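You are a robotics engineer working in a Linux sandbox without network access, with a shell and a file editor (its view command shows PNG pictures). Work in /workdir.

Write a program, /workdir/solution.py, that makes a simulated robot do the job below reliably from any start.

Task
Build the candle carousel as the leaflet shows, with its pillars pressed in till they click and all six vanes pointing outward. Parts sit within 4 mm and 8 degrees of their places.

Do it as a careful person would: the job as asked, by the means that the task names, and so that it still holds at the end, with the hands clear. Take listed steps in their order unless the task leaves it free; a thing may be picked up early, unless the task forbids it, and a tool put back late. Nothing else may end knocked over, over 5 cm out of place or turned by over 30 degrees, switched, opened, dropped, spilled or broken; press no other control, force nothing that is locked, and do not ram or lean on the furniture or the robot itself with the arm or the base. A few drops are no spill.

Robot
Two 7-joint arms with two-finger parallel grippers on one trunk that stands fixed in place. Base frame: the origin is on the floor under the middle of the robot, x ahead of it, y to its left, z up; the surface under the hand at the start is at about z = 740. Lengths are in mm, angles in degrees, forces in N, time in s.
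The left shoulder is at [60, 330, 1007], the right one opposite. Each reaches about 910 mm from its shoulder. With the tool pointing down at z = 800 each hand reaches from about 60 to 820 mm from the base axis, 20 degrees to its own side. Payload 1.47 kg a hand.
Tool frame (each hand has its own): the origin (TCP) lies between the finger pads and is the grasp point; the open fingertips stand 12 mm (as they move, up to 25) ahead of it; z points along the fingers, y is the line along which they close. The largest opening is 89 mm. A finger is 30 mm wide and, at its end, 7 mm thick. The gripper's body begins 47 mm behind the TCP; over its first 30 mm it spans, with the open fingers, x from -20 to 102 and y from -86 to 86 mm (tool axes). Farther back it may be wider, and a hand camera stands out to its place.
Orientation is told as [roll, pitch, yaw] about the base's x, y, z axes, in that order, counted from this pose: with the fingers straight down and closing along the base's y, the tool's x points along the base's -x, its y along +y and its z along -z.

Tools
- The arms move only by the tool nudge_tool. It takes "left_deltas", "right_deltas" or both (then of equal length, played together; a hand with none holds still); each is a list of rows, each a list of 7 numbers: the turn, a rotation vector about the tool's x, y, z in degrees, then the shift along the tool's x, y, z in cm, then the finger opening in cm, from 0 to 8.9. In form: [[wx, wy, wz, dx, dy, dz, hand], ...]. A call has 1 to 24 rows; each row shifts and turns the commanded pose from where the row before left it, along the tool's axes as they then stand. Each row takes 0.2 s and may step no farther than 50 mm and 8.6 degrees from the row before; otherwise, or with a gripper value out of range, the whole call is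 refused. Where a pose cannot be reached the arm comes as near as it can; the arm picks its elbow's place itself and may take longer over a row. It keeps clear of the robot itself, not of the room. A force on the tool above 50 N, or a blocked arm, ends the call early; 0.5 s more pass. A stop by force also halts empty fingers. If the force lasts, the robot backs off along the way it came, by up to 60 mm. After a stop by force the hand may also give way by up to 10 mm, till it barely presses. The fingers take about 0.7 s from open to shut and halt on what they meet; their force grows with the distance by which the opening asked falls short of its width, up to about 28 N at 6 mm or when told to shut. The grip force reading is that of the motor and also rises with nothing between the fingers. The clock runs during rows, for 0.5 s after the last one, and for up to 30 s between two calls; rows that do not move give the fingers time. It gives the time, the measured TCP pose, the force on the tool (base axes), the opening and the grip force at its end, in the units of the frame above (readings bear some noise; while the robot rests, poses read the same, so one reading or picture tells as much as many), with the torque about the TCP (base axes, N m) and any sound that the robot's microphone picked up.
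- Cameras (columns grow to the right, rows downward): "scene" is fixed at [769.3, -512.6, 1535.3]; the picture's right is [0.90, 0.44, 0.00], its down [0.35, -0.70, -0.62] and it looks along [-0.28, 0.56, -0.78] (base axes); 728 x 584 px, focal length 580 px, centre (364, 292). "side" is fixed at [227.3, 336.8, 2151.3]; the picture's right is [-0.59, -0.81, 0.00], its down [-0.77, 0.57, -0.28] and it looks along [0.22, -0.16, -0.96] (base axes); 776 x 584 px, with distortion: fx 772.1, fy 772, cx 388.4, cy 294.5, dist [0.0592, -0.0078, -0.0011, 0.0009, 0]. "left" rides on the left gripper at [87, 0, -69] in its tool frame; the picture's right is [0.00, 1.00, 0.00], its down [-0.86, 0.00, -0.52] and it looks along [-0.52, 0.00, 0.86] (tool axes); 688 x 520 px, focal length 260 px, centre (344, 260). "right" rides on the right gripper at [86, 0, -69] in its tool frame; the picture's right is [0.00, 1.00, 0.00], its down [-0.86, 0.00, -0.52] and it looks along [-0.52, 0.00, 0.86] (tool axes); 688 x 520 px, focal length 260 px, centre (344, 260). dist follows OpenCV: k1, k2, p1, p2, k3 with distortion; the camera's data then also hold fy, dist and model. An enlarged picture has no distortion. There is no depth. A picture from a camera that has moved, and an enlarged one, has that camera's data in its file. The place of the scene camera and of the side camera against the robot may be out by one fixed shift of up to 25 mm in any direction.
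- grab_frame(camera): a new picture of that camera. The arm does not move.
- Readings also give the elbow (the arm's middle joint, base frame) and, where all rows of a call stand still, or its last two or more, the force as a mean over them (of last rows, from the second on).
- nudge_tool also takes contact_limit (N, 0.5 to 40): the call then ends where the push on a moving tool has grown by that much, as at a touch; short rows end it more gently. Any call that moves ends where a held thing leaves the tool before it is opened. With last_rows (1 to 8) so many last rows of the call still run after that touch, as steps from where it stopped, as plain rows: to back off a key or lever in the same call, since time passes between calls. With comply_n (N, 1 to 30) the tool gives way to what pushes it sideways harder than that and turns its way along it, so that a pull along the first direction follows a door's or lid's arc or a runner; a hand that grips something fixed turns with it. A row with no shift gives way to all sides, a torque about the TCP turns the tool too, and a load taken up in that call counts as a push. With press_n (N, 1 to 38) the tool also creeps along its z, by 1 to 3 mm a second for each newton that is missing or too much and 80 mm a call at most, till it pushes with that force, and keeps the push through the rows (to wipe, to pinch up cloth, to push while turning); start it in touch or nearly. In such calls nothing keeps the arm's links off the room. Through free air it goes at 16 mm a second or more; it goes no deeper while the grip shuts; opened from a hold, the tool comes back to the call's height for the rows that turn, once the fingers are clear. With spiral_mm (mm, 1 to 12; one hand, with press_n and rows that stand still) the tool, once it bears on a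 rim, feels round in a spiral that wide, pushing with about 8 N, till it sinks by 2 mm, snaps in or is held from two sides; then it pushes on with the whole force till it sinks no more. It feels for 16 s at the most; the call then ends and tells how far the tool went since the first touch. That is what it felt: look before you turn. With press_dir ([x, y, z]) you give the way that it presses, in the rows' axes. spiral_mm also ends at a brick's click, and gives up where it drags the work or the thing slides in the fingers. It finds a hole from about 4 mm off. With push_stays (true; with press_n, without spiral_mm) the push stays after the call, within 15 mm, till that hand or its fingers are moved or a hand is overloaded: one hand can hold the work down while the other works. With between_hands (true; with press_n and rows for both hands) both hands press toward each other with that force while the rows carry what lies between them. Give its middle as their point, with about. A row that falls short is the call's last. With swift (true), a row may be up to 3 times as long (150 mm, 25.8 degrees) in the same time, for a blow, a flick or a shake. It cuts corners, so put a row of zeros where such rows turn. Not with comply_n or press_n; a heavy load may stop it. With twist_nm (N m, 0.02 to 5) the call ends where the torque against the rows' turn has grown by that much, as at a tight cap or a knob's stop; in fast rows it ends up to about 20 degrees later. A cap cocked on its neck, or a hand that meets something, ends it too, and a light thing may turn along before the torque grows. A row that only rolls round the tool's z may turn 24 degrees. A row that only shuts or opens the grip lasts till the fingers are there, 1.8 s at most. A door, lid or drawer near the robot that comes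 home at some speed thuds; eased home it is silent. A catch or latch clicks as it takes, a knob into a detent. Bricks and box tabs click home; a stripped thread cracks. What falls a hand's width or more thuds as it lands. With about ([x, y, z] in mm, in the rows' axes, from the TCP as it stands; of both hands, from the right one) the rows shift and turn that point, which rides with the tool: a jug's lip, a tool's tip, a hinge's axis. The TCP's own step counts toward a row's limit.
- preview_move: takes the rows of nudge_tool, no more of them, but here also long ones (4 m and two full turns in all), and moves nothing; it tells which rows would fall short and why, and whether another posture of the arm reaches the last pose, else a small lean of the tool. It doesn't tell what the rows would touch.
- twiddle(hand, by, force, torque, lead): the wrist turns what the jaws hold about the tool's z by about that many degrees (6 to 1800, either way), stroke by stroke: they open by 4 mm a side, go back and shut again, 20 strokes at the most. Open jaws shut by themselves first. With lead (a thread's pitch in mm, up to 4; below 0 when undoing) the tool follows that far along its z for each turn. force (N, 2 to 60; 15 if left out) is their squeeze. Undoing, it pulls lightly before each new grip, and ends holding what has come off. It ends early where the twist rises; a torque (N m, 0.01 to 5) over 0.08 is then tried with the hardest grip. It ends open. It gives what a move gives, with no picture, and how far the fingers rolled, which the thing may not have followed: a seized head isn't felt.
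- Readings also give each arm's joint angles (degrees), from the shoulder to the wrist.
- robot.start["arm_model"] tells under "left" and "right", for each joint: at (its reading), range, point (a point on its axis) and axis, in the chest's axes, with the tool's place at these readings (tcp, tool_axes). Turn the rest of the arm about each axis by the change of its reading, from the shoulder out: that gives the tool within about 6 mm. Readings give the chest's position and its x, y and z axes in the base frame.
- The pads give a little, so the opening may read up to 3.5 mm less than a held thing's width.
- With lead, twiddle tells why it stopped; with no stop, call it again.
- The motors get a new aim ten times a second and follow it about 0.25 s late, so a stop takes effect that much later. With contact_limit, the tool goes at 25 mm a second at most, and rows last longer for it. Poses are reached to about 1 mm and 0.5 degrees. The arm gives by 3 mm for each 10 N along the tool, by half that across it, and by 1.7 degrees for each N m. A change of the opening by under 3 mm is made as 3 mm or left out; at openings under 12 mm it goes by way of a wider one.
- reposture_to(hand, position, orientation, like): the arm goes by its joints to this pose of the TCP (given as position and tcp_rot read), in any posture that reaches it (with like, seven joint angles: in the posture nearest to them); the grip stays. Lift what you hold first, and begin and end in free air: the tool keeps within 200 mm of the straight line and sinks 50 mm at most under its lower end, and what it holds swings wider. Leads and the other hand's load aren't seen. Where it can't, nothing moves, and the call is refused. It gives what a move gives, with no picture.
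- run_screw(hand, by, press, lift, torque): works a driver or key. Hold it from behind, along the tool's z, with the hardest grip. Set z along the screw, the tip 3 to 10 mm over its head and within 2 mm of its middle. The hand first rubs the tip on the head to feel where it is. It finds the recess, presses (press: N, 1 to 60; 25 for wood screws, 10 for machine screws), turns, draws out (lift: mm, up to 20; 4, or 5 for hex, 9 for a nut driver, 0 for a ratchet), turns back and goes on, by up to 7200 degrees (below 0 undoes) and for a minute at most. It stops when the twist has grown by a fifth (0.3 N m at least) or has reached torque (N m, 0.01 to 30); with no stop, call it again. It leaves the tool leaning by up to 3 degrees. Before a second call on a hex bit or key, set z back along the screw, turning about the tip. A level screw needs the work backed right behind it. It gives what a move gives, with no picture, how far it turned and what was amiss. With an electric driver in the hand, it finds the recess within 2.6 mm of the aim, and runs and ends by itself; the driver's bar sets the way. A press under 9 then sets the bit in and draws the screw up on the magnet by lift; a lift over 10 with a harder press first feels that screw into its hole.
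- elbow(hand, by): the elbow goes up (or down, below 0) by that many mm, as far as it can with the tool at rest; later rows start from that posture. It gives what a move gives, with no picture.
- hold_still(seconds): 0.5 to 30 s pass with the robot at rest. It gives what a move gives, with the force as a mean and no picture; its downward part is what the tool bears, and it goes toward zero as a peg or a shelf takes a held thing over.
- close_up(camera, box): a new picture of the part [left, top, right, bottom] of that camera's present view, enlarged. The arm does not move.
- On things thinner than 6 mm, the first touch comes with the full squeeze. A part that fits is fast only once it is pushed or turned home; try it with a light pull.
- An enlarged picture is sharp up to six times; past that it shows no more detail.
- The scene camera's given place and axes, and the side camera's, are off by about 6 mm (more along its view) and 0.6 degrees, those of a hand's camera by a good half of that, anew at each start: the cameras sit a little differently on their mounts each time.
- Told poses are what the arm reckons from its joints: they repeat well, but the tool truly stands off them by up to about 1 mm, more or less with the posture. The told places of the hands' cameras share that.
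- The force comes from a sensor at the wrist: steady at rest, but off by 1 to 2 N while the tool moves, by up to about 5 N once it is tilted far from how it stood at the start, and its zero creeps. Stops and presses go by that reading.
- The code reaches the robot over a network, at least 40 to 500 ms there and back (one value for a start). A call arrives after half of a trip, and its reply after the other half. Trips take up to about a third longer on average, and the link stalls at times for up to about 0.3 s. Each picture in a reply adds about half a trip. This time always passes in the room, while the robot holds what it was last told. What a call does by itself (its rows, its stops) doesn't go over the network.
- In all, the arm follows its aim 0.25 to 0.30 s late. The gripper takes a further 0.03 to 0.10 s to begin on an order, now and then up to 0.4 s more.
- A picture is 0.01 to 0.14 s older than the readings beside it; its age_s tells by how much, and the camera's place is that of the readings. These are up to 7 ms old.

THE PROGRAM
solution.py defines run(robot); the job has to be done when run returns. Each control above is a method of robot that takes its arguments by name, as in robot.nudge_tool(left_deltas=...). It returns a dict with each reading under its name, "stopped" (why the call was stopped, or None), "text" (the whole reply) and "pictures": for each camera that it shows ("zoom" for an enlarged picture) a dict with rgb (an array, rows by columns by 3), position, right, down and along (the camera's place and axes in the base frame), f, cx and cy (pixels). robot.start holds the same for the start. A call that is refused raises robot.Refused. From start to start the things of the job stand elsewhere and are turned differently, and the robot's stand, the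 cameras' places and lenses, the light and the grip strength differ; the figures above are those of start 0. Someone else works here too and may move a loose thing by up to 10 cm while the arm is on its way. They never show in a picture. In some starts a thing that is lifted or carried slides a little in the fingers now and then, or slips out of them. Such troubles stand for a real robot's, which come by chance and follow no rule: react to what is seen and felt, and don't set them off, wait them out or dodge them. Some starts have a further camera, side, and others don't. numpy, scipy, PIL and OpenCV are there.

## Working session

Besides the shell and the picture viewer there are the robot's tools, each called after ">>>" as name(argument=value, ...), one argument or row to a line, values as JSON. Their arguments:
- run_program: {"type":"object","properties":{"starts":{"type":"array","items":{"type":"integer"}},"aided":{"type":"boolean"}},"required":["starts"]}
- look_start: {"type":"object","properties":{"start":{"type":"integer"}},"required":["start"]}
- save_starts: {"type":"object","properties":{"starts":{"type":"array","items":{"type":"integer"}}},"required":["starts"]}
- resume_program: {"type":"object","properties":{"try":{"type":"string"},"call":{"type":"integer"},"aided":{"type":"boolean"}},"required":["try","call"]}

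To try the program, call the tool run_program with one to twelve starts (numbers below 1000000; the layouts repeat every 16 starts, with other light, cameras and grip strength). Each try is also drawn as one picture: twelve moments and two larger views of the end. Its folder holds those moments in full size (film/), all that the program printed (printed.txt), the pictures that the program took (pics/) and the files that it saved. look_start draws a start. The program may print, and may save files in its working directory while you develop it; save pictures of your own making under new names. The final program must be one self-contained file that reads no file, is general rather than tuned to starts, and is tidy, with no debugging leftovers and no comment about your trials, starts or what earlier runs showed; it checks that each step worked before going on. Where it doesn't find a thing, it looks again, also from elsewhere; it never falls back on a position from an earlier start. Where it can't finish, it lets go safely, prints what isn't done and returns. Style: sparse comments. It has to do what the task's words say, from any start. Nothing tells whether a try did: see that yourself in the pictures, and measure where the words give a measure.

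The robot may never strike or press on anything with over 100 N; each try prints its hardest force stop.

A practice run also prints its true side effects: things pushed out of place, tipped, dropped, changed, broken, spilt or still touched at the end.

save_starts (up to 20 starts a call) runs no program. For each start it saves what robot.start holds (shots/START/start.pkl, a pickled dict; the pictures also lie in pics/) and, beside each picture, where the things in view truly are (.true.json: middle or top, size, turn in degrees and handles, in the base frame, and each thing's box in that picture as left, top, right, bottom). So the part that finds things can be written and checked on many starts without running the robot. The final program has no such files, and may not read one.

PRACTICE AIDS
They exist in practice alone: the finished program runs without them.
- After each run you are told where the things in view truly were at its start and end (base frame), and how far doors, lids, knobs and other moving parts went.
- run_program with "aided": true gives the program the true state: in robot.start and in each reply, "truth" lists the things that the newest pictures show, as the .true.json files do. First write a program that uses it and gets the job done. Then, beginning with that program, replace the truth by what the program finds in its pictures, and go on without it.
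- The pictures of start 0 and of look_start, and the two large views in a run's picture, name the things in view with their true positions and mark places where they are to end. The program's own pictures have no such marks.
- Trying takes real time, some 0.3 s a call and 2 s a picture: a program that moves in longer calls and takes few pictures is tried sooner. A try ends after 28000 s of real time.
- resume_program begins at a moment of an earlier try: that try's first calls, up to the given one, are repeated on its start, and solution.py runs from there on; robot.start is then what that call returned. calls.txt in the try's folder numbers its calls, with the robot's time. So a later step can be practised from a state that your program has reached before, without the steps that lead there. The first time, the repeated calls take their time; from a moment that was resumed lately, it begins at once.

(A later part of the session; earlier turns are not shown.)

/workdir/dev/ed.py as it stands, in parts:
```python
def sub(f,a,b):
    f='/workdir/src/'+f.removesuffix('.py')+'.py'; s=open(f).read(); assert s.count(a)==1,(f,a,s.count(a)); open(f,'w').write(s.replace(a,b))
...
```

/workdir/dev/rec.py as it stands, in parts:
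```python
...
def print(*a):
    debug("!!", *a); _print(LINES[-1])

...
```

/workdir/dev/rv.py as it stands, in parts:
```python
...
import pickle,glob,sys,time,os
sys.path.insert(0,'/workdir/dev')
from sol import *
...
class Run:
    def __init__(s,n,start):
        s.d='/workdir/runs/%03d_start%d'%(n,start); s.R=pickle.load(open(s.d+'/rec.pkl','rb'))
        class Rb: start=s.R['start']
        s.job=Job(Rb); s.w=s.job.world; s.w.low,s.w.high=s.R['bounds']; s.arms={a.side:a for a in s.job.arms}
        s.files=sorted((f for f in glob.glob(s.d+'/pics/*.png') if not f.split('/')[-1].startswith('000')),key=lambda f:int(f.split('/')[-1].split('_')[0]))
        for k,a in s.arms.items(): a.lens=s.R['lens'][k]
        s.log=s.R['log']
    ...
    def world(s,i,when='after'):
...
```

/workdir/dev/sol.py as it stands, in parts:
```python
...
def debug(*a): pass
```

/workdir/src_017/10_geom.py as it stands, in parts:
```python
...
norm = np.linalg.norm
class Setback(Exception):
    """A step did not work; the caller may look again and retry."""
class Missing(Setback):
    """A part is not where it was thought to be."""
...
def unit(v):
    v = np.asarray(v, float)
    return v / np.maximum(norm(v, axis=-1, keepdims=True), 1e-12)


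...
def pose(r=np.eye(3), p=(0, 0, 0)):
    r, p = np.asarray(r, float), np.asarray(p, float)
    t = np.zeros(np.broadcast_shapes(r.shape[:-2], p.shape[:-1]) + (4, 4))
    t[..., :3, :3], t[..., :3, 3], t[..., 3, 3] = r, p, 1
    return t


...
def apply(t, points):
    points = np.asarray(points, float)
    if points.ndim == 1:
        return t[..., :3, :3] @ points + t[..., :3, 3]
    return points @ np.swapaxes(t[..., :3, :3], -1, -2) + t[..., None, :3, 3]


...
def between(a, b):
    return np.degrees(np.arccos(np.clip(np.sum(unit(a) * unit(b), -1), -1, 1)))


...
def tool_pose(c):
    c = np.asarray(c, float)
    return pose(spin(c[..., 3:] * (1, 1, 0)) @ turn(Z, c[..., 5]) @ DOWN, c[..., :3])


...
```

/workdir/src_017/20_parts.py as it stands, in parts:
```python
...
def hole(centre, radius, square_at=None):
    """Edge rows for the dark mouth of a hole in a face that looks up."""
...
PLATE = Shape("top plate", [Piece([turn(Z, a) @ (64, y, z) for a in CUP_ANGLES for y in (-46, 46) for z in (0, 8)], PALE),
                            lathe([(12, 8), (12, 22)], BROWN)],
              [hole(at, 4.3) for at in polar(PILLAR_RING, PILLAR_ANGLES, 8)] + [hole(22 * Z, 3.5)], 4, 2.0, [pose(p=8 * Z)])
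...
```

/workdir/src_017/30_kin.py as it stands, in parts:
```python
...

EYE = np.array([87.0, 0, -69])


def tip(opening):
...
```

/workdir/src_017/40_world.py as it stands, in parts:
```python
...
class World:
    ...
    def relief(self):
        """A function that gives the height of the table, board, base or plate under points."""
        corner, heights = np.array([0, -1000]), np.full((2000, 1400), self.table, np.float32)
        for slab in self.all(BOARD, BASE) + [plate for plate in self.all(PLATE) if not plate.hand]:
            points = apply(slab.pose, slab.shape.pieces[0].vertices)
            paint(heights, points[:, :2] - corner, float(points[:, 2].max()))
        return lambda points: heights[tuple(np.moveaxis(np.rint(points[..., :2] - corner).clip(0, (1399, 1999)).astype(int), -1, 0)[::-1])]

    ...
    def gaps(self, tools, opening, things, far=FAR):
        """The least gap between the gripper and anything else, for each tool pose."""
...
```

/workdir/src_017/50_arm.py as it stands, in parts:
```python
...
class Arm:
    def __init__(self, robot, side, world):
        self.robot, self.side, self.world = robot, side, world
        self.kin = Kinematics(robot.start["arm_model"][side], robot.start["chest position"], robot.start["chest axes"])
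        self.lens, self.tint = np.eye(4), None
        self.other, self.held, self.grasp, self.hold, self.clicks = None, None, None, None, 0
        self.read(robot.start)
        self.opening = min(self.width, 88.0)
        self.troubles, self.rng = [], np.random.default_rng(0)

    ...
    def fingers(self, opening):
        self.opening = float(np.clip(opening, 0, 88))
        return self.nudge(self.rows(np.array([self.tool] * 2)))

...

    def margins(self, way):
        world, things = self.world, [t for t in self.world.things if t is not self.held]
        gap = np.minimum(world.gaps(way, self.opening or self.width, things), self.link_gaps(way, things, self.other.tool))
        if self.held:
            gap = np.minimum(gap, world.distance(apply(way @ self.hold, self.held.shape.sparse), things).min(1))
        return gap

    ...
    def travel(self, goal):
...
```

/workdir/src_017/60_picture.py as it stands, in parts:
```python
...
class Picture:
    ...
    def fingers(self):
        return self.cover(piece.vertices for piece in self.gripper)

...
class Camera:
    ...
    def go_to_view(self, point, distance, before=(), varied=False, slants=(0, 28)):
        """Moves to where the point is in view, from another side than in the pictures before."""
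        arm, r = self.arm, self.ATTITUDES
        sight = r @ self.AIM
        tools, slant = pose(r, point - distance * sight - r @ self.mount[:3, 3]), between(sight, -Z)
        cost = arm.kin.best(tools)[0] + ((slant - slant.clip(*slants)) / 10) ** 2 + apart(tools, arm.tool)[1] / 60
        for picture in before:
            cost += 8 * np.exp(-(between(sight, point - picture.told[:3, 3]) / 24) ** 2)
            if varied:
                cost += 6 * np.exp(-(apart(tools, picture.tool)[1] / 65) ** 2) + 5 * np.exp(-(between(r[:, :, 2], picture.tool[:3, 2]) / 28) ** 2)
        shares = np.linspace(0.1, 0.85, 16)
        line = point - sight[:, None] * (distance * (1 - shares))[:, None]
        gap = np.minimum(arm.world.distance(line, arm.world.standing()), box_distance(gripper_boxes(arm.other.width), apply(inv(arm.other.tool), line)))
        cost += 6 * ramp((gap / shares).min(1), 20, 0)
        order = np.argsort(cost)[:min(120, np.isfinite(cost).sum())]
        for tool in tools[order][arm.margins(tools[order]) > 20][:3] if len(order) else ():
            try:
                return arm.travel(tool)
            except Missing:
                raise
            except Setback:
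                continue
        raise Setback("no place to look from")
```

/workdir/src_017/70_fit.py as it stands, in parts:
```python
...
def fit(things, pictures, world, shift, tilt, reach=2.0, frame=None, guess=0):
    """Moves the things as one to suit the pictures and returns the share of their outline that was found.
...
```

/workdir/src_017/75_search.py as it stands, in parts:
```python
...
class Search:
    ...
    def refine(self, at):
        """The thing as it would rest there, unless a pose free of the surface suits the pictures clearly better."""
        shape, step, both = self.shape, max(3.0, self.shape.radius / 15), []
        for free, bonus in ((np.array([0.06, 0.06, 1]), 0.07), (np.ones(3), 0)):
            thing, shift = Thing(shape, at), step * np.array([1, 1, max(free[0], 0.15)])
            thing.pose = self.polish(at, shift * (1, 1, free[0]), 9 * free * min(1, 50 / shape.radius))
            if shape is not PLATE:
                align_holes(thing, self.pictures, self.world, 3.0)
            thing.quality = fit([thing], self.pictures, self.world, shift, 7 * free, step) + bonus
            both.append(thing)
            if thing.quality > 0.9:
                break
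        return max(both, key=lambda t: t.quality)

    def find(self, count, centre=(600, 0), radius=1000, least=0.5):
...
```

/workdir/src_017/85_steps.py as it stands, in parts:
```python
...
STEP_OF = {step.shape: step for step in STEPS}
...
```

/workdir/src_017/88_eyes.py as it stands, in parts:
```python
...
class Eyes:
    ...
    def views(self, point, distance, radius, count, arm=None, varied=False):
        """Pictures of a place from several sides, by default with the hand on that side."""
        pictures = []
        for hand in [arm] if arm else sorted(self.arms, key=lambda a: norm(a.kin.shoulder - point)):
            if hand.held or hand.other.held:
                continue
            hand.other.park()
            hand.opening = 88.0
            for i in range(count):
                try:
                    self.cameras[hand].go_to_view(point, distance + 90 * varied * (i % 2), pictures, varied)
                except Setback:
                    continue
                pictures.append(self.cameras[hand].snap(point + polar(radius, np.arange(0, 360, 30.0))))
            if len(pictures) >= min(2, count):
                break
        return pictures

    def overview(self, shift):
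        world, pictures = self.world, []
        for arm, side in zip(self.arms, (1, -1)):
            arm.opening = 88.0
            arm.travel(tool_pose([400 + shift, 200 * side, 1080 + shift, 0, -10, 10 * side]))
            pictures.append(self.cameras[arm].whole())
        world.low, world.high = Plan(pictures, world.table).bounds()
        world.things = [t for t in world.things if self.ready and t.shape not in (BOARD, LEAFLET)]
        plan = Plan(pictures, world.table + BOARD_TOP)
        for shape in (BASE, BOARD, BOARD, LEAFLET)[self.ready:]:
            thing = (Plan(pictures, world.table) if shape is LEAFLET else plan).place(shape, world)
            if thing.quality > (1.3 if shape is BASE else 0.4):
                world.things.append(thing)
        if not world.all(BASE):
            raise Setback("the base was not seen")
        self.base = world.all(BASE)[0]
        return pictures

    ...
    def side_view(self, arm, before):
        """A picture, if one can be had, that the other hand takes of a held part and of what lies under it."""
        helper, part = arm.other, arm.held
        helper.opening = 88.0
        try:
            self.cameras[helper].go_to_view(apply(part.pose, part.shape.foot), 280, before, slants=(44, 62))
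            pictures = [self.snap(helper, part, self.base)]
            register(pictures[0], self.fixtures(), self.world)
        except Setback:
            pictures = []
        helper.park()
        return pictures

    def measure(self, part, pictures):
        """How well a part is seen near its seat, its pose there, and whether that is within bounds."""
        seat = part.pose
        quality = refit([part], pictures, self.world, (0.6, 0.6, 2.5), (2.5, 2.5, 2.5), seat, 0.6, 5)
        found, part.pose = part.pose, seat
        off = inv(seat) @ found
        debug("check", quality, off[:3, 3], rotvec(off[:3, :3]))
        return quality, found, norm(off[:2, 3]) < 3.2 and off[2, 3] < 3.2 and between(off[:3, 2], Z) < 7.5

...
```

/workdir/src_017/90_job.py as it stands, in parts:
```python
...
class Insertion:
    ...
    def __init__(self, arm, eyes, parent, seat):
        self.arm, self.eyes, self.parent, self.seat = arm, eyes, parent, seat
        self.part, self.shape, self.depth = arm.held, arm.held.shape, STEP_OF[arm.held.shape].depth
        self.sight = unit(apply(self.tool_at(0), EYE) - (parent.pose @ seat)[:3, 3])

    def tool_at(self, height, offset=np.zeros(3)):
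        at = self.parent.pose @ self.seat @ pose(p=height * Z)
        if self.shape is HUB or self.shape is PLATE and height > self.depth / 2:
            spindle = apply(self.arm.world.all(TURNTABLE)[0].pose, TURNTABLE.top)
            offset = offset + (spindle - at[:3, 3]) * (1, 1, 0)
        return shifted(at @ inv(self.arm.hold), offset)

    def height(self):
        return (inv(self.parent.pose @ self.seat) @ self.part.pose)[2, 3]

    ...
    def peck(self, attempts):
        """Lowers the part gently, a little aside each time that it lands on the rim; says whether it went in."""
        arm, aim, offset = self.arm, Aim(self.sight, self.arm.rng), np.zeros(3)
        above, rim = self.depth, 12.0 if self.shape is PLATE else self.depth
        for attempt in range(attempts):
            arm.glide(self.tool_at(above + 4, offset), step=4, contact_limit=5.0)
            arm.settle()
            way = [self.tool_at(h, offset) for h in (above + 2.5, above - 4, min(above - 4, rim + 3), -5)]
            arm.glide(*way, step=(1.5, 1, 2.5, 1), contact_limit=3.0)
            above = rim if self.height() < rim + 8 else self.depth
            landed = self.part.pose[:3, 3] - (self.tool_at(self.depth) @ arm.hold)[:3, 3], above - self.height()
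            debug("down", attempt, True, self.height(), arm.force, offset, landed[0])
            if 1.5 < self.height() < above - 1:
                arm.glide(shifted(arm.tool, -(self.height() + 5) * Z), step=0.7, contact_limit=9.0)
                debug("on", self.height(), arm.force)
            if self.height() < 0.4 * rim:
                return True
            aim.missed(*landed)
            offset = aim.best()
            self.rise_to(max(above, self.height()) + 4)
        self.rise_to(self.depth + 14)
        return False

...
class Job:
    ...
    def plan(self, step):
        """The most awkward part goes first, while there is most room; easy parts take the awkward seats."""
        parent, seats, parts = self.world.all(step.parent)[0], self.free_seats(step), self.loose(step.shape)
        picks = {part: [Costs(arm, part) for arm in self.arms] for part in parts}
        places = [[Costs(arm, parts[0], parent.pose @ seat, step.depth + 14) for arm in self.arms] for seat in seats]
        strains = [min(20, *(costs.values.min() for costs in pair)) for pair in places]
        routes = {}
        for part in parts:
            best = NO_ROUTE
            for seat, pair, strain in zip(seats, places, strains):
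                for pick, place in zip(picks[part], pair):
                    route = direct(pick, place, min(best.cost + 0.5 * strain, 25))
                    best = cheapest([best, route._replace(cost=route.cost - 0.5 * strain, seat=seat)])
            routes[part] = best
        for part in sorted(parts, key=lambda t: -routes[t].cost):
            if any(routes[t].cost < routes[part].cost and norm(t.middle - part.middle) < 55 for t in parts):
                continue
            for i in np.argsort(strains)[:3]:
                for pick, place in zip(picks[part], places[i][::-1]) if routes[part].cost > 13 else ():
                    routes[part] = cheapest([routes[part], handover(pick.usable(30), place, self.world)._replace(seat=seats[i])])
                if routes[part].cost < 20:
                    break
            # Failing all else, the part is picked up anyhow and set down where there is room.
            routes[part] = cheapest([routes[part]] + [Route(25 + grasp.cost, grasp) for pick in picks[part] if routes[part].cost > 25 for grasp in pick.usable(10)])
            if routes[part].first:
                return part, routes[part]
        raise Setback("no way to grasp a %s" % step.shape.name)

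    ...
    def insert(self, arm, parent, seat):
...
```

View /workdir/v/a.png

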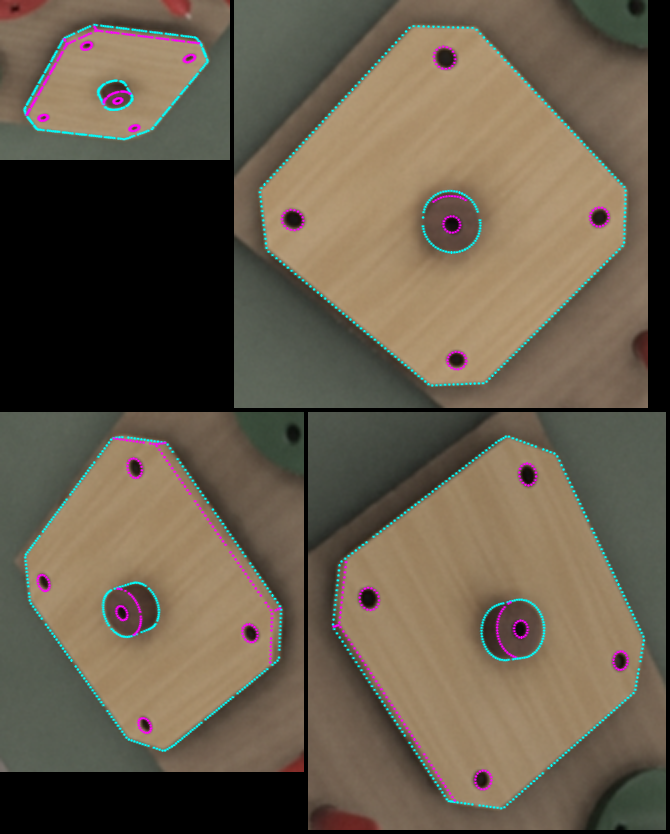

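```bash
cd /workdir && sed -n '215,303p' runs/017_start9/debug.txt | grep -v carousel | cut -c1-130; python3 dev/rv.py 17 9 100 101 102 103 104 105
```

```text
 960.6 c484 p77 seating left 0.48
 966.9 c488 p78 held 0.67 [-0.2  0.  -0.3] [-0.1  0.3  0.5] 1
 978.2 c492 p78 down 0 True -0.09 [-0.1  0.   0.3] [0. 0. 0.] [  0.2   0.2 -12.1]
 982.7 c496 p79 hub 0.74 [ 0.2  0.3 -0.1] [ 0.3 -0.3  0.6]
 982.7 c496 p79 check 0.75 [-0.  -0.  -0.1] [-0.   0.   0.1]
 982.7 c496 p79 PLAN vane right 13.71 2.00 [371. -53. 775.  30.   8.  20.] True
1001.6 c503 p80 pick vane 0.87 [-0.1  0.4 -0.3] [-0.1 -0.5 -0.3]
1006.7 c504 p80 close False 0.89
1007.8 c505 p80 width 2.00 [-0.5  0.6 -0.8]
1010.0 c506 p80 seating right inf
1010.0 c506 p80 handover 8.77
1028.5 c514 p81 held 0.80 [-0.1 -0.2 -0. ] [-0.3 -0.2 -0.3] 1
1033.0 c518 p82 take 0.92 [-0.3 -0.3 -0.6] [-0.3 -0.4  0.2]
1037.3 c519 p82 close False 0.68
1038.4 c520 p82 width 12.80 [-0.5  0.2  0.4]
1043.5 c523 p82 seating left 1.27
1056.4 c530 p83 hub 0.75 [0.2 0.3 0.1] [ 0.2 -0.5  0.2]
1056.4 c530 p83 held 0.79 [-0.4  0.1 -0.7] [ 0.   0.8 -0.1] 1
1060.5 c533 p84 hub 0.72 [0.6 0.4 0.2] [ 0.3 -0.6  0.1]
1060.5 c533 p84 held 0.81 [-0.2  0.   0. ] [-0.4 -0.1  0. ] 1
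1068.5 c536 p84 down 0 True -1.03 [-0.6  0.2  0.5] [0. 0. 0.] [  0.3  -1.  -11.7]
1072.8 c540 p85 hub 0.71 [0.5 0.1 0.1] [0.8 2.2 0.1]
1072.8 c540 p85 check 0.81 [0.2 0.2 1.9] [ 0.2  3.7 -0.1]
1072.8 c540 p85 PLAN vane left 2.99 12.00 [ 494. -229.  794.  -14.    2.   83.] False
1082.6 c544 p86 pick vane 0.83 [-0.3  0.9  0.1] [ 0.2  0.4 -0.3]
1087.0 c545 p86 close False 0.94
1088.1 c546 p86 width 12.10 [-0.2  0.2  0.1]
1090.2 c547 p86 seating left 1.53
1097.3 c552 p87 hub 0.68 [0.2 0.  0. ] [0.9 0.9 0.9]
1097.3 c552 p87 held 0.79 [-0.5  0.4 -0.6] [-0.3 -0.   0.7] 1
1101.4 c555 p88 hub 0.68 [0.1 0.1 0. ] [0.8 1.  0.3]
1101.4 c555 p88 held 0.80 [ 0.2 -0.  -0.3] [ 0.1  0.  -0.2] 1
1109.6 c558 p88 down 0 True -1.03 [-0.3 -0.1  0.5] [0. 0. 0.] [  0.9   0.7 -11.7]
1114.2 c562 p89 hub 0.75 [-0.1  0.5 -0.2] [-3.4  0.5 -0.4]
1114.2 c562 p89 check 0.81 [0.7 0.6 1.1] [1.5 1.3 0.1]
1114.2 c562 p89 PLAN vane left 2.20 12.00 [ 424. -224.  792.    1.    1.  -97.] False
1122.9 c566 p90 pick vane 0.94 [0.  0.  0.7] [ 1.5  0.5 -0.1]
1128.0 c567 p90 close False 2.73
1129.1 c568 p90 width 12.80 [-0.7  0.5  0.1]
1131.2 c569 p90 seating left 1.39
1137.8 c573 p91 hub 0.82 [-0.  -0.1  0.1] [-3.3 -0.2 -0.1]
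1137.8 c573 p91 held 0.73 [-0.1  0.2  0. ] [-0.3  0.4  0.2] 1
1141.7 c576 p92 hub 0.76 [ 0.  -0.2  0.1] [-3.4 -0.1 -0. ]
1141.7 c576 p92 held 0.77 [-0.   0.3  0.2] [-0.6 -0.3 -0.1] 1
1148.3 c579 p92 down 0 True 6.47 [-0.8  0.6  0.4] [0. 0. 0.] [-0.1  0.1 -4.2]
1152.1 c580 p92 on 3.89 [-1.3  1.   2.9]
1156.5 c584 p93 hub 0.79 [ 0.  -0.1  0.1] [ 0.6 -0.2 -1.1]
1156.5 c584 p93 check 0.57 [ 0.2 -0.3  2.8] [ 5.5  4.3 -0. ]
1156.5 c584 p93 PLAN vane left 5.95 12.00 [ 348. -217.  800.   -2.  -22.  173.] False
1163.8 c588 p94 pick vane 0.92 [-0.7 -0.1  0.7] [ 1.6  1.  -0.4]
1168.2 c589 p94 close False 0.84
1169.4 c590 p94 width 12.10 [-0.8  0.4  0.1]
1171.5 c591 p94 seating left 2.84
1177.2 c595 p95 hub 0.70 [0.  0.1 0.1] [-0.1 -0.1  0.1]
1190.7 c603 p96 held 0.83 [-0.4 -0.3  0.1] [ 0.   0.9 -0.1] 2
1205.7 c607 p96 down 0 True -2.06 [-0.7  0.   0.5] [0. 0. 0.] [ -0.3   0.6 -12.8]
1210.2 c611 p97 hub 0.81 [0.1 0.2 0.1] [ 3.3  1.5 -0.6]
1210.2 c611 p97 check 0.92 [ 1.1  0.2 -0.3] [-0.3  2.7  0.4]
1210.2 c611 p97 PLAN vane left 6.01 12.00 [ 432. -112.  800.   -2.  -22.  173.] False
1217.4 c615 p98 pick vane 0.89 [-0.8  0.1  0.4] [ 1.   0.8 -0.1]
1221.8 c616 p98 close False 0.58
1222.9 c617 p98 width 12.10 [-0.6  0.   0.1]
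1225.0 c618 p98 seating left 2.88
1229.5 c622 p99 hub 0.68 [0.2 0.5 0.1] [3.8 1.9 0.5]
1229.5 c622 p99 held 0.89 [-0.4  0.1  0. ] [-0.   0.2  0.3] 1
1240.0 c626 p99 down 0 True -3.11 [-0.6 -0.1  0.3] [0. 0. 0.] [  1.4  -0.4 -13.7]
1244.5 c630 p100 hub 0.80 [0.3 0.1 0.1] [ 0.5  3.2 -0.1]
1244.5 c630 p100 check 0.76 [ 0.3 -0.1  0.7] [1.7 0.2 0.6]
1244.5 c630 p100 PLAN vane left 6.19 12.00 [ 501. -120.  800.   -2.  -22.   -7.] False
1254.7 c635 p101 pick vane 0.81 [ 0.7 -0.1  0.5] [1.1 0.1 0.4]
1259.0 c636 p101 close False 0.40
1260.1 c637 p101 width 12.10 [-0.6  0.1 -0.1]
1262.3 c638 p101 seating left 3.09
```

View /workdir/v/a.png

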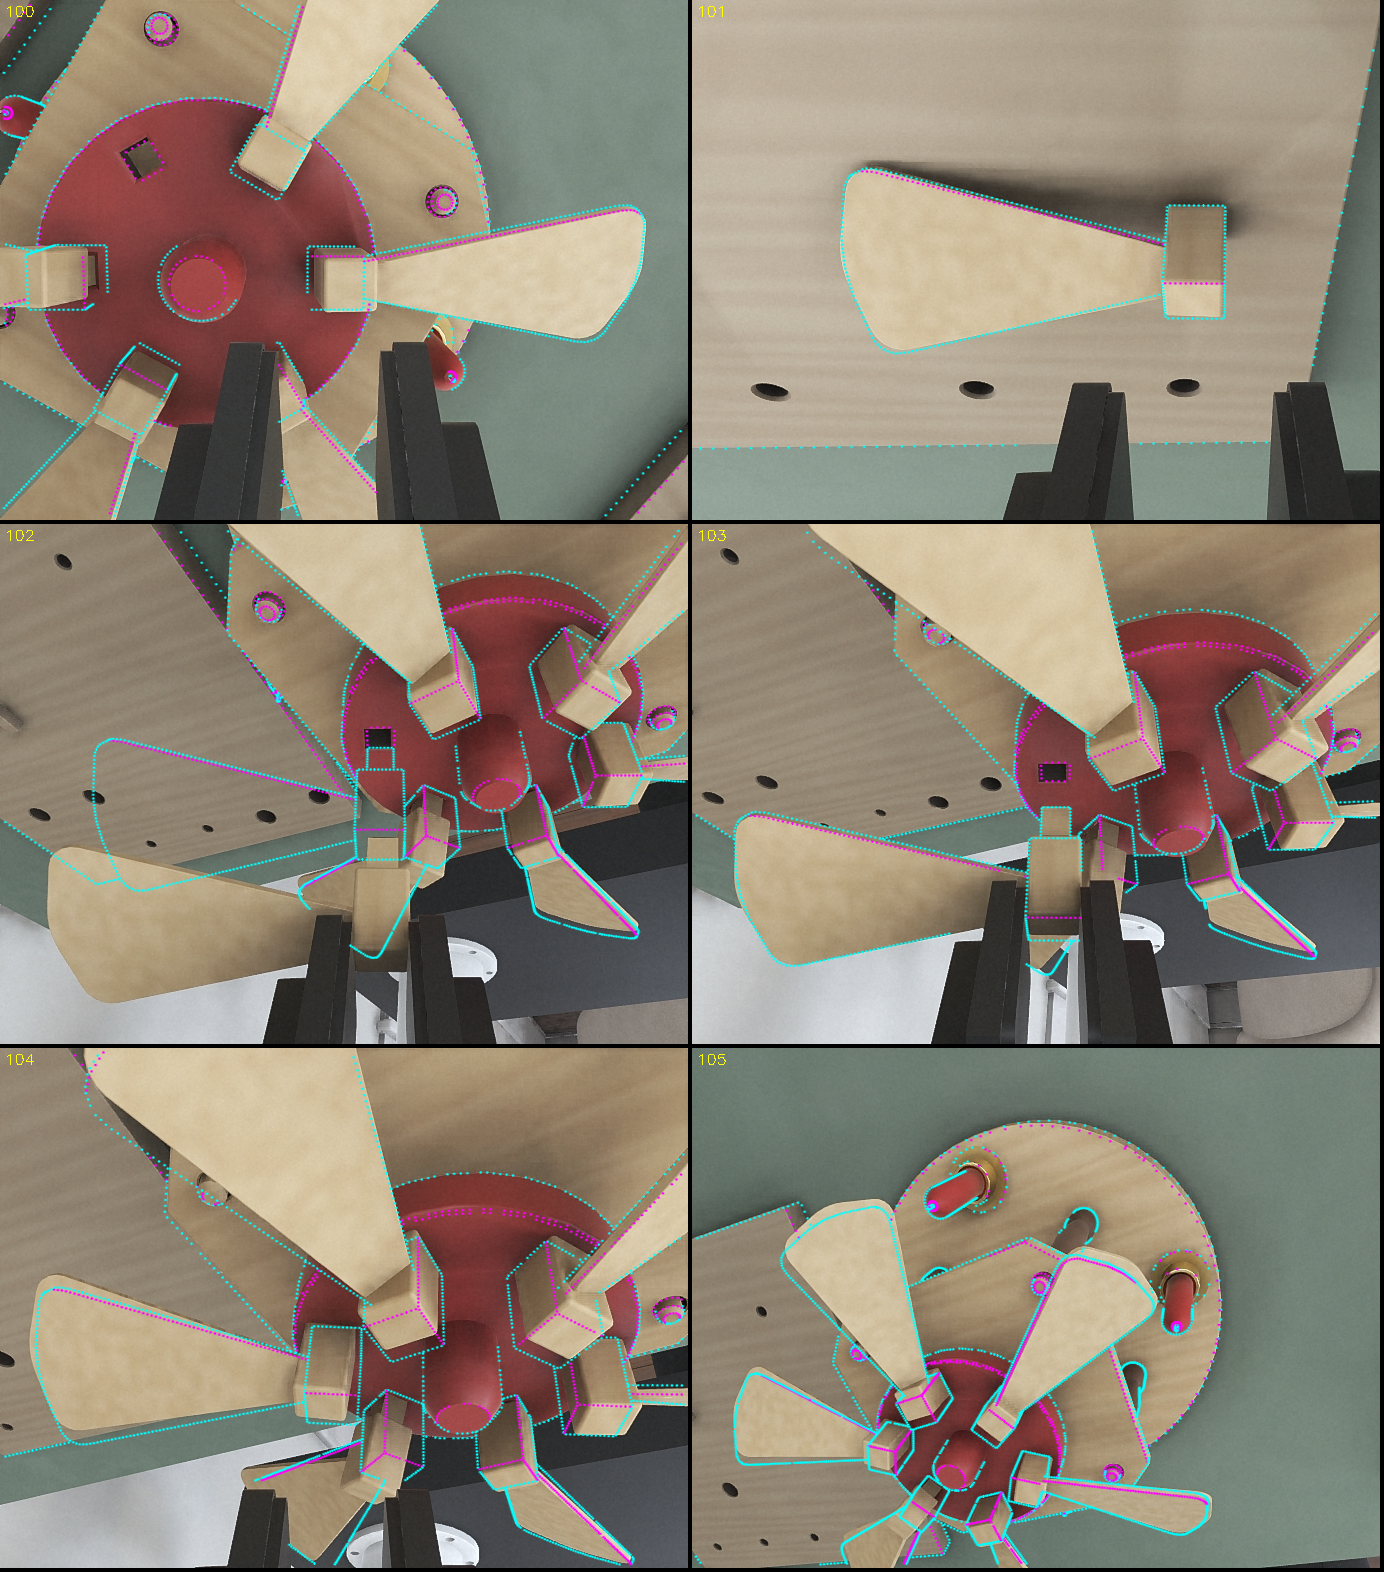

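```bash
cd /workdir && cat > /tmp/h.py <<'E'
import glob,re,collections
H=collections.defaultdict(list); C=collections.defaultdict(list)
for f in sorted(glob.glob('runs/01[5-9]_*/debug.txt')):
    shape=None; last=None; seq=[]
    for l in open(f):
        a=l.split()
        if len(a)<4: continue
        if a[3]=='PLAN': shape=a[4]
        if a[3]=='down': last=float(a[6]); seq.append(last)
        if a[3]=='on': last=float(a[4]); seq.append('on%.1f'%last)
        if a[3]=='check' and last is not None:
            H[shape].append(last)
            if len(seq)>1: print(f[5:17],shape,seq,' '.join(a[4:]))
            last=None; seq=[]
for s,h in H.items(): print(s,len(h),sorted(round(x,1) for x in h)[:3],sorted(round(x,1) for x in h)[-10:])
E
python3 /tmp/h.py
```

```text
015_start10/ toadstool [6.53, 'on6.1', 5.52, 'on-0.4'] 0.90 [ 0.5 -0.2 -0.3] [-1. 0.9 -0.1]
015_start10/ candle [10.7, 'on10.7', 10.1, 'on-3.0'] 0.75 [ 0. 0.2 -1.4] [ 0.2 -0.4 -0.2]
015_start2/d pillar [7.47, 'on-1.9'] 0.83 [-0. -0. 1.] [0.2 0.3 0.2]
015_start2/d pillar [9.41, 'on0.3'] 0.89 [-0.3 0.1 0.1] [ 0.1 0.2 -0.2]
015_start2/d pillar [8.62, 'on0.2'] 0.86 [-0.1 -0.1 0.6] [-0.3 0.1 0. ]
015_start2/d pillar [9.44, 'on0.4'] 0.91 [-0.3 0.1 0.7] [0.1 0.1 0.4]
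015_start2/d candle [10.16, 'on-3.0'] 0.84 [-0. -0. -1.3] [0.1 0.4 0.1]
015_start2/d candle [10.4, 'on-3.5'] 0.72 [-0. 0.1 0.1] [-0.5 1.4 0. ]
015_start2/d hub [5.25, 'on5.3'] 0.63 [0. 0.1 2.9] [-0.9 2.2 -0. ]
015_start2/d vane [7.93, 'on3.2'] 0.21 [-0.2 2.1 5.9] [-0.3 -5.6 7.8]
015_start2/d vane [5.27, 'on1.8'] 0.69 [2.3 4.6 9. ] [3.1 0.4 8.4]
015_start2/d vane [14.12, 13.91, 14.33, 11.01, 5.6, 'on2.7'] 0.47 [-1.3 -2.3 2.7] [ 2.9 9.7 -2.3]
015_start2/d vane [11.49, 8.45, 'on4.2'] 0.81 [0.8 0.3 2.3] [0.3 0.7 1. ]
015_start2/d vane [12.95, 13.23, 13.44, 12.54, 13.23, 13.66, 12.82, 13.42, 13.45, 12.92, 3.06, 'on1.6'] 0.80 [ 0.8 -0.1 6.6] [0.5 2.4 1.2]
015_start6/d toadstool [7.36, 'on0.6'] 0.72 [ 0.2 0.5 -0.1] [ 0.6 -1. 0.1]
015_start6/d top [6.86, 'on-0.9'] 0.84 [ 0.1 -0.3 -0.5] [-0. 0.4 0.2]
015_start6/d candle [9.44, 'on9.4', 8.18, 'on8.1', 8.58, 'on-4.8'] 0.71 [0.2 0.1 0.4] [0.7 0.6 0.1]
015_start6/d hub [4.98, 'on5.0'] 0.71 [-0. -0.1 3.9] [ 0.6 -1.3 3. ]
016_start0/d candle [12.69, 'on-0.4'] 0.91 [-0.1 0. -0.4] [ 0.1 0.1 -0.1]
016_start0/d vane [1.91, 'on0.1'] 0.65 [ 1.6 0.2 -0.2] [-2.3 3.7 0.4]
016_start0/d vane [5.97, 'on-2.0'] 0.91 [ 0.1 -0.2 1.4] [ 0.4 2.3 -0.6]
016_start0/d vane [7.19, 'on1.6'] 0.93 [1.3 0.2 0.3] [-0.5 2.7 -0.1]
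016_start0/d vane [5.63, 'on-2.4'] 0.88 [ 1.3 -0.2 0.2] [ 0.3 2.8 -0.5]
016_start11/ candle [13.24, 'on0.0'] 0.88 [ 0. -0.1 0.3] [ 0.3 -0.1 -0.1]
016_start11/ candle [8.87, 'on-0.2'] 0.93 [-0.2 -0.1 0.3] [ 0.2 0.2 -0. ]
016_start11/ vane [1.97, 'on-4.2'] 0.94 [ 1.1 -0.2 0.6] [-0.5 3.2 -0. ]
016_start13/ candle [13.74, 'on0.6'] 0.90 [ 0.1 0. -0.1] [ 0. -0.2 -0. ]
016_start5/d toadstool [9.33, 9.28, 0.89] 0.87 [-0. 0.2 1.4] [-2.2 0.9 0.1]
016_start5/d pillar [8.13, 'on8.3', -0.38] 0.94 [0.1 0. 0.4] [ 0.3 -0.3 -0. ]
016_start5/d pillar [9.05, 'on0.7'] 0.90 [ 0.1 -0.2 0.8] [-0.5 -0.1 0.1]
016_start5/d pillar [7.97, 'on-0.4'] 0.89 [-0.3 0.1 0.9] [ 0.2 0.7 -0.4]
016_start5/d candle [1.68, 'on0.7'] 0.92 [-0. -0.1 0. ] [ 0.2 -0.1 -0. ]
016_start5/d candle [15.07, 13.87, 'on13.8', 0.57] 0.91 [ 0.3 0.3 -0.4] [ 0.3 -0.1 0.1]
016_start5/d vane [5.68, 'on-0.5'] 0.90 [ 1.1 0.2 -0.1] [-0.6 2.5 0.9]
016_start7/d candle [13.65, 'on0.3'] 0.86 [ 0. 0.1 -0.3] [ 0.2 -0.2 -0.1]
016_start7/d vane [2.44, 'on-2.1'] 0.61 [ 0.5 -0.4 0.4] [ 0.6 -0.1 -0.9]
016_start7/d vane [6.21, 'on-2.8'] 0.85 [1.2 0. 0. ] [0.1 2.8 0.5]
016_start8/d pillar [9.25, 'on0.6'] 0.88 [0.1 0.1 0.3] [-0. -0.1 0.1]
016_start8/d pillar [10.39, 'on-0.0'] 0.90 [-0. -0.1 -0.6] [-0.2 -0. 0.2]
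017_start12/ pillar [9.68, 'on8.3', 0.88] 0.89 [-0.2 0. 0.1] [0.1 0.2 0.1]
017_start12/ pillar [9.2, 'on0.3'] 0.86 [ 0.1 -0.1 0.4] [-0.3 -0. 0.1]
017_start12/ candle [9.51, 'on-1.2'] 0.87 [-0.1 0.2 1.2] [-0.2 1.4 0.1]
017_start12/ vane [6.64, 'on-2.3'] 0.66 [1.4 0. 0.8] [-0.2 1.7 0.4]
017_start13/ toadstool [5.56, 'on4.6', -1.44] 0.82 [-0.1 -0.2 -0.9] [ 0.7 -0.3 0.1]
017_start13/ pillar [8.95, 'on0.2'] 0.82 [-0.1 0.1 0.1] [ 0. 0.1 -0. ]
017_start13/ pillar [9.14, 'on0.6'] 0.80 [-0.1 0.3 0.2] [0.2 0.2 0. ]
017_start13/ candle [13.08, 'on0.4'] 0.90 [ 0.2 -0.1 0.2] [ 0.2 -0.2 0.2]
017_start13/ vane [4.4, 'on-1.9'] 0.69 [0.8 0.2 0.6] [-2.3 2.1 0.7]
017_start14/ toadstool [5.02, 'on-2.0'] 0.76 [0. 0.2 0.5] [-0.4 2.2 -0. ]
017_start14/ pillar [1.6, 'on1.5'] 0.77 [-0. 0.2 0.6] [0.2 0.1 0. ]
017_start14/ candle [12.21, 'on-0.3'] 0.90 [ 0. -0. -0.3] [0.3 0. 0. ]
017_start14/ candle [12.17, 'on-0.3'] 0.91 [0.2 0.2 0.1] [ 0.4 -0.1 -0.1]
017_start14/ vane [4.98, 'on-2.2'] 0.89 [1.3 0.1 0.5] [-0.6 3. -0.2]
017_start14/ vane [4.81, 'on-2.0'] 0.84 [ 1.3 -0.1 0.5] [-0.4 2.8 -0.5]
017_start15/ pillar [9.48, 'on0.7'] 0.81 [-0.2 -0. 0.3] [-0.1 0.2 0.1]
017_start15/ top [4.4, 'on4.0'] 0.83 [ 0.4 -0.2 -0.3] [ 0.1 -0. 0. ]
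017_start15/ candle [12.77, 'on-0.5'] 0.92 [0.1 0.1 0.1] [ 0.3 -0.1 -0.1]
017_start4/d pillar [8.9, 'on0.5'] 0.91 [0. 0.2 1.1] [ 0.7 -0.3 -0.2]
017_start4/d pillar [9.14, 'on-0.1'] 0.88 [-0.1 -0.1 0.4] [-0.2 -0. 0. ]
017_start4/d top [7.6, 'on-0.9'] 0.83 [-0.2 -0.3 -0.4] [-0. 0.3 0.1]
017_start4/d candle [9.52, 'on0.3'] 0.91 [-0.1 0.1 0.3] [0. 0.4 0. ]
017_start4/d candle [5.38, 'on0.1'] 0.92 [0.1 0.1 0.6] [ 0.4 -0.5 0.3]
017_start9/d pillar [9.94, 'on1.1'] 0.80 [-0.1 0.1 0.4] [-0.1 -0. 0. ]
017_start9/d pillar [9.22, 'on-0.3'] 0.87 [-0.1 0.1 0.2] [-0. -0.1 0.1]
017_start9/d top [8.19, 'on7.8', -1.21] 0.81 [-0.3 -0.3 -0.5] [-0.2 -0. -0.1]
017_start9/d candle [12.56, 'on0.1'] 0.93 [0. 0.1 0.2] [0.1 0.1 0.1]
017_start9/d vane [6.47, 'on3.9'] 0.57 [ 0.2 -0.3 2.8] [ 5.5 4.3 -0. ]
017_start9/d vane [7.89, 'on7.1', 7.45, 'on5.7', -1.39] 0.78 [0.1 0.7 0.7] [-0.1 1.5 1.1]
turntable 16 [-3.8, -3.4, -3.1] [-2.7, -2.6, -2.6, -2.5, -2.5, -2.5, -2.4, -2.3, -2.0, -1.3]
toadstool 45 [-2.7, -2.5, -2.5] [-1.2, -1.1, -0.9, -0.8, -0.7, -0.5, -0.4, -0.4, 0.6, 0.9]
pillar 60 [-1.9, -0.6, -0.4] [0.9, 0.9, 1.0, 1.1, 1.1, 1.2, 1.2, 1.2, 1.3, 1.5]
top 14 [-1.3, -1.2, -0.9] [-0.9, -0.8, -0.7, -0.5, -0.5, -0.4, -0.4, -0.3, -0.3, 4.0]
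candle 53 [-4.9, -4.8, -3.5] [0.3, 0.3, 0.3, 0.4, 0.4, 0.4, 0.6, 0.6, 0.6, 0.7]
hub 12 [-0.1, -0.1, -0.1] [-0.1, -0.0, 0.2, 0.4, 0.5, 0.8, 0.9, 0.9, 5.0, 5.3]
vane 67 [-4.2, -3.1, -2.8] [0.7, 1.1, 1.3, 1.6, 1.6, 1.8, 2.7, 3.2, 3.9, 4.2]
```

```bash
cd /workdir && cat dev/ed.py && cat > /tmp/a.py <<'E'
import sys; sys.path.insert(0,'/workdir/dev')
from rv import *
import collections
D=collections.defaultdict(list)
for d in sorted(glob.glob('/workdir/runs/01[67]_*')):
    if not os.path.exists(d+'/rec.pkl'): continue
    r=Run(int(d[-d[::-1].index('/'):][:3]),int(d.split('start')[1])); w=r.world(19,'before'); rel=w.relief()
    for t in w.things:
        if t.shape in STEP_OF and not t.hand:
            c=apply(t.pose,t.shape.corners)
            D[t.shape.name,t.pose[2,2]>0.9].append((round(float(rel(c).min()-c[:,2].min()),1),round(float(t.pose[2,2]),2)))
for k,v in D.items(): print(k,len(v),sorted(v)[:3],sorted(v)[-6:])
E
python3 /tmp/a.py; python3 -m pyflakes --version; python3 -m pylint --version; python3 -m vulture --version
```

```text
def sub(f,a,b):
    f='/workdir/src/'+f.removesuffix('.py')+'.py'; s=open(f).read(); assert s.count(a)==1,(f,a,s.count(a)); open(f,'w').write(s.replace(a,b))
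def cut(f,a,b,new):
    f='/workdir/src/'+f.removesuffix('.py')+'.py'; s=open(f).read(); assert s.count(a)==1,(f,a,s.count(a)); i=s.index(a); j=s.index(b,i) if b else len(s); open(f,'w').write(s[:i]+new+s[j:])
('top plate', np.True_) 12 [(8.0, 1.0), (8.2, 1.0), (8.3, 1.0)] [(8.6, 1.0), (8.7, 1.0), (8.7, 1.0), (8.7, 1.0), (8.8, 1.0), (9.0, 1.0)]
('hub', np.True_) 13 [(-17.0, 1.0), (-16.9, 1.0), (-16.9, 1.0)] [(1.2, 1.0), (1.3, 1.0), (1.4, 1.0), (1.4, 1.0), (1.5, 1.0), (1.6, 1.0)]
('candle', np.True_) 52 [(15.5, 1.0), (15.5, 1.0), (15.6, 1.0)] [(16.2, 1.0), (16.2, 1.0), (16.2, 1.0), (16.3, 1.0), (16.3, 1.0), (16.3, 1.0)]
('toadstool', np.False_) 10 [(-0.4, 0.18), (-0.2, 0.18), (-0.2, 0.19)] [(-0.1, 0.17), (-0.1, 0.18), (-0.1, 0.19), (0.0, 0.17), (0.1, 0.18), (0.3, -1.0)]
('toadstool', np.True_) 29 [(-0.5, 1.0), (-0.4, 1.0), (-0.2, 1.0)] [(9.0, 1.0), (9.0, 1.0), (9.0, 1.0), (9.1, 1.0), (9.1, 1.0), (9.2, 1.0)]
('pillar', np.True_) 52 [(11.6, 1.0), (11.6, 1.0), (11.6, 1.0)] [(12.8, 1.0), (12.8, 1.0), (12.9, 1.0), (12.9, 1.0), (12.9, 1.0), (12.9, 1.0)]
('vane', np.True_) 56 [(9.8, 1.0), (9.8, 1.0), (9.9, 1.0)] [(11.0, 1.0), (11.1, 1.0), (11.2, 1.0), (11.2, 1.0), (11.3, 1.0), (11.8, 1.0)]
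('vane', np.False_) 22 [(-0.4, 0.83), (-0.2, 0.83), (-0.1, 0.02)] [(0.9, 0.87), (1.0, 0.86), (1.1, 0.35), (1.2, 0.85), (1.5, 0.87), (1.6, 0.87)]
('top plate', np.False_) 1 [(22.4, -1.0)] [(22.4, -1.0)]
python3.13: No module named pyflakes
python3.13: No module named pylint
python3.13: No module named vulture
```

```bash
cd /workdir && cat > /tmp/e.py <<'E'
import sys; sys.path.insert(0,'/workdir/dev')
from ed import *
sub('75_search','''            thing.quality = fit([thing], self.pictures, self.world, shift, 7 * free, step) + bonus
''','''            thing.quality = fit([thing], self.pictures, self.world, shift, 7 * free, step) + bonus
            corners = apply(thing.pose, shape.sparse)
            # Only a part that stands upright can reach down into a hole.
            if thing.pose[2, 2] < 0.9:
                thing.quality -= 0.05 * max(self.relief(corners).min() - corners[:, 2].min() - 3, 0)
''')
sub('90_job','''        raise Setback("no way to grasp a %s" % step.shape.name)''','''        raise Missing(parts[self.setbacks % len(parts)], "no way to grasp a %s as it seems to lie" % step.shape.name)''')
sub('90_job','''        above, rim = self.depth, 12.0 if self.shape is PLATE else self.depth
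        for attempt in range(attempts):''','''        above, rim = self.depth, 12.0 if self.shape is PLATE else self.depth
        for _ in range(attempts):''')
sub('90_job','debug("down", attempt, True,','debug("down", _, True,')
sub('90_job','''            if self.height() < 0.4 * rim:
                return True
''','''            # A little too high is either a jam or, if it comes about twice alike, a part that has slid in the fingers.
            if self.height() < 2.2 or self.height() < 0.4 * rim and any(abs(self.height() - end) < 0.8 for end in self.ends):
                return True
            self.ends.append(self.height())
''')
sub('90_job','''        self.sight = unit(apply(self.tool_at(0), EYE) - (parent.pose @ seat)[:3, 3])
''','''        self.sight, self.ends = unit(apply(self.tool_at(0), EYE) - (parent.pose @ seat)[:3, 3]), []
''')
sub('88_eyes','norm(off[:2, 3]) < 3.2 and off[2, 3] < 3.2 and between(off[:3, 2], Z) < 7.5','norm(off[:2, 3]) < 3.0 and off[2, 3] < 2.8 and between(off[:3, 2], Z) < 6.5')
# open wide only in free air
sub('50_arm','''    def margins(self, way):
        world, things = self.world, [t for t in self.world.things if t is not self.held]
        gap = np.minimum(world.gaps(way, self.opening or self.width, things),''','''    def margins(self, way, opening=None):
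        world, things = self.world, [t for t in self.world.things if t is not self.held]
        gap = np.minimum(world.gaps(way, opening or self.opening or self.width, things),''')
sub('60_picture','''        for tool in tools[order][arm.margins(tools[order]) > 20][:3] if len(order) else ():
            try:
                return arm.travel(tool)
''','''        opening = 0.0 if arm.held else WIDE_OPEN
        for tool in tools[order][arm.margins(tools[order], opening) > 20][:3] if len(order) else ():
            try:
                arm.travel(tool)
                return arm.fingers(opening) if arm.opening != opening else None
''')
sub('30_kin','EYE = np.array([87.0, 0, -69])\n','EYE = np.array([87.0, 0, -69])\nWIDE_OPEN = 88.0\n')
sub('50_arm','min(self.width, 88.0)','min(self.width, WIDE_OPEN)')
sub('50_arm','np.clip(opening, 0, 88)','np.clip(opening, 0, WIDE_OPEN)')
sub('88_eyes','''            hand.opening = 88.0
''','')
sub('88_eyes','''        helper.opening = 88.0
''','')
sub('88_eyes','''            arm.opening = 88.0
            arm.travel(tool_pose([400 + shift, 200 * side, 1080 + shift, 0, -10, 10 * side]))
''','''            arm.travel(tool_pose([400 + shift, 200 * side, 1080 + shift, 0, -10, 10 * side]))
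            arm.fingers(WIDE_OPEN)
''')
E
python3 /tmp/e.py; grep -n "88" src/*.py | grep -v "^src/88_eyes.py:[0-9]*:[^8]*$" | cut -c1-170
```

```text
src/20_parts.py:4:TABLE_Z, BOARD_TOP, BASE_TOP, PILLAR_RING, CUP_RING = 740.0, 18.0, 20.0, 66.0, 88.0
src/30_kin.py:6:WIDE_OPEN = 88.0
src/75_search.py:162:            while left.any() and len(tried) < (7 if self.shape.order == 1 else 4) and not any(t.quality > 0.88 and t.pose[2, 2] > -0.5 for t in tried
```

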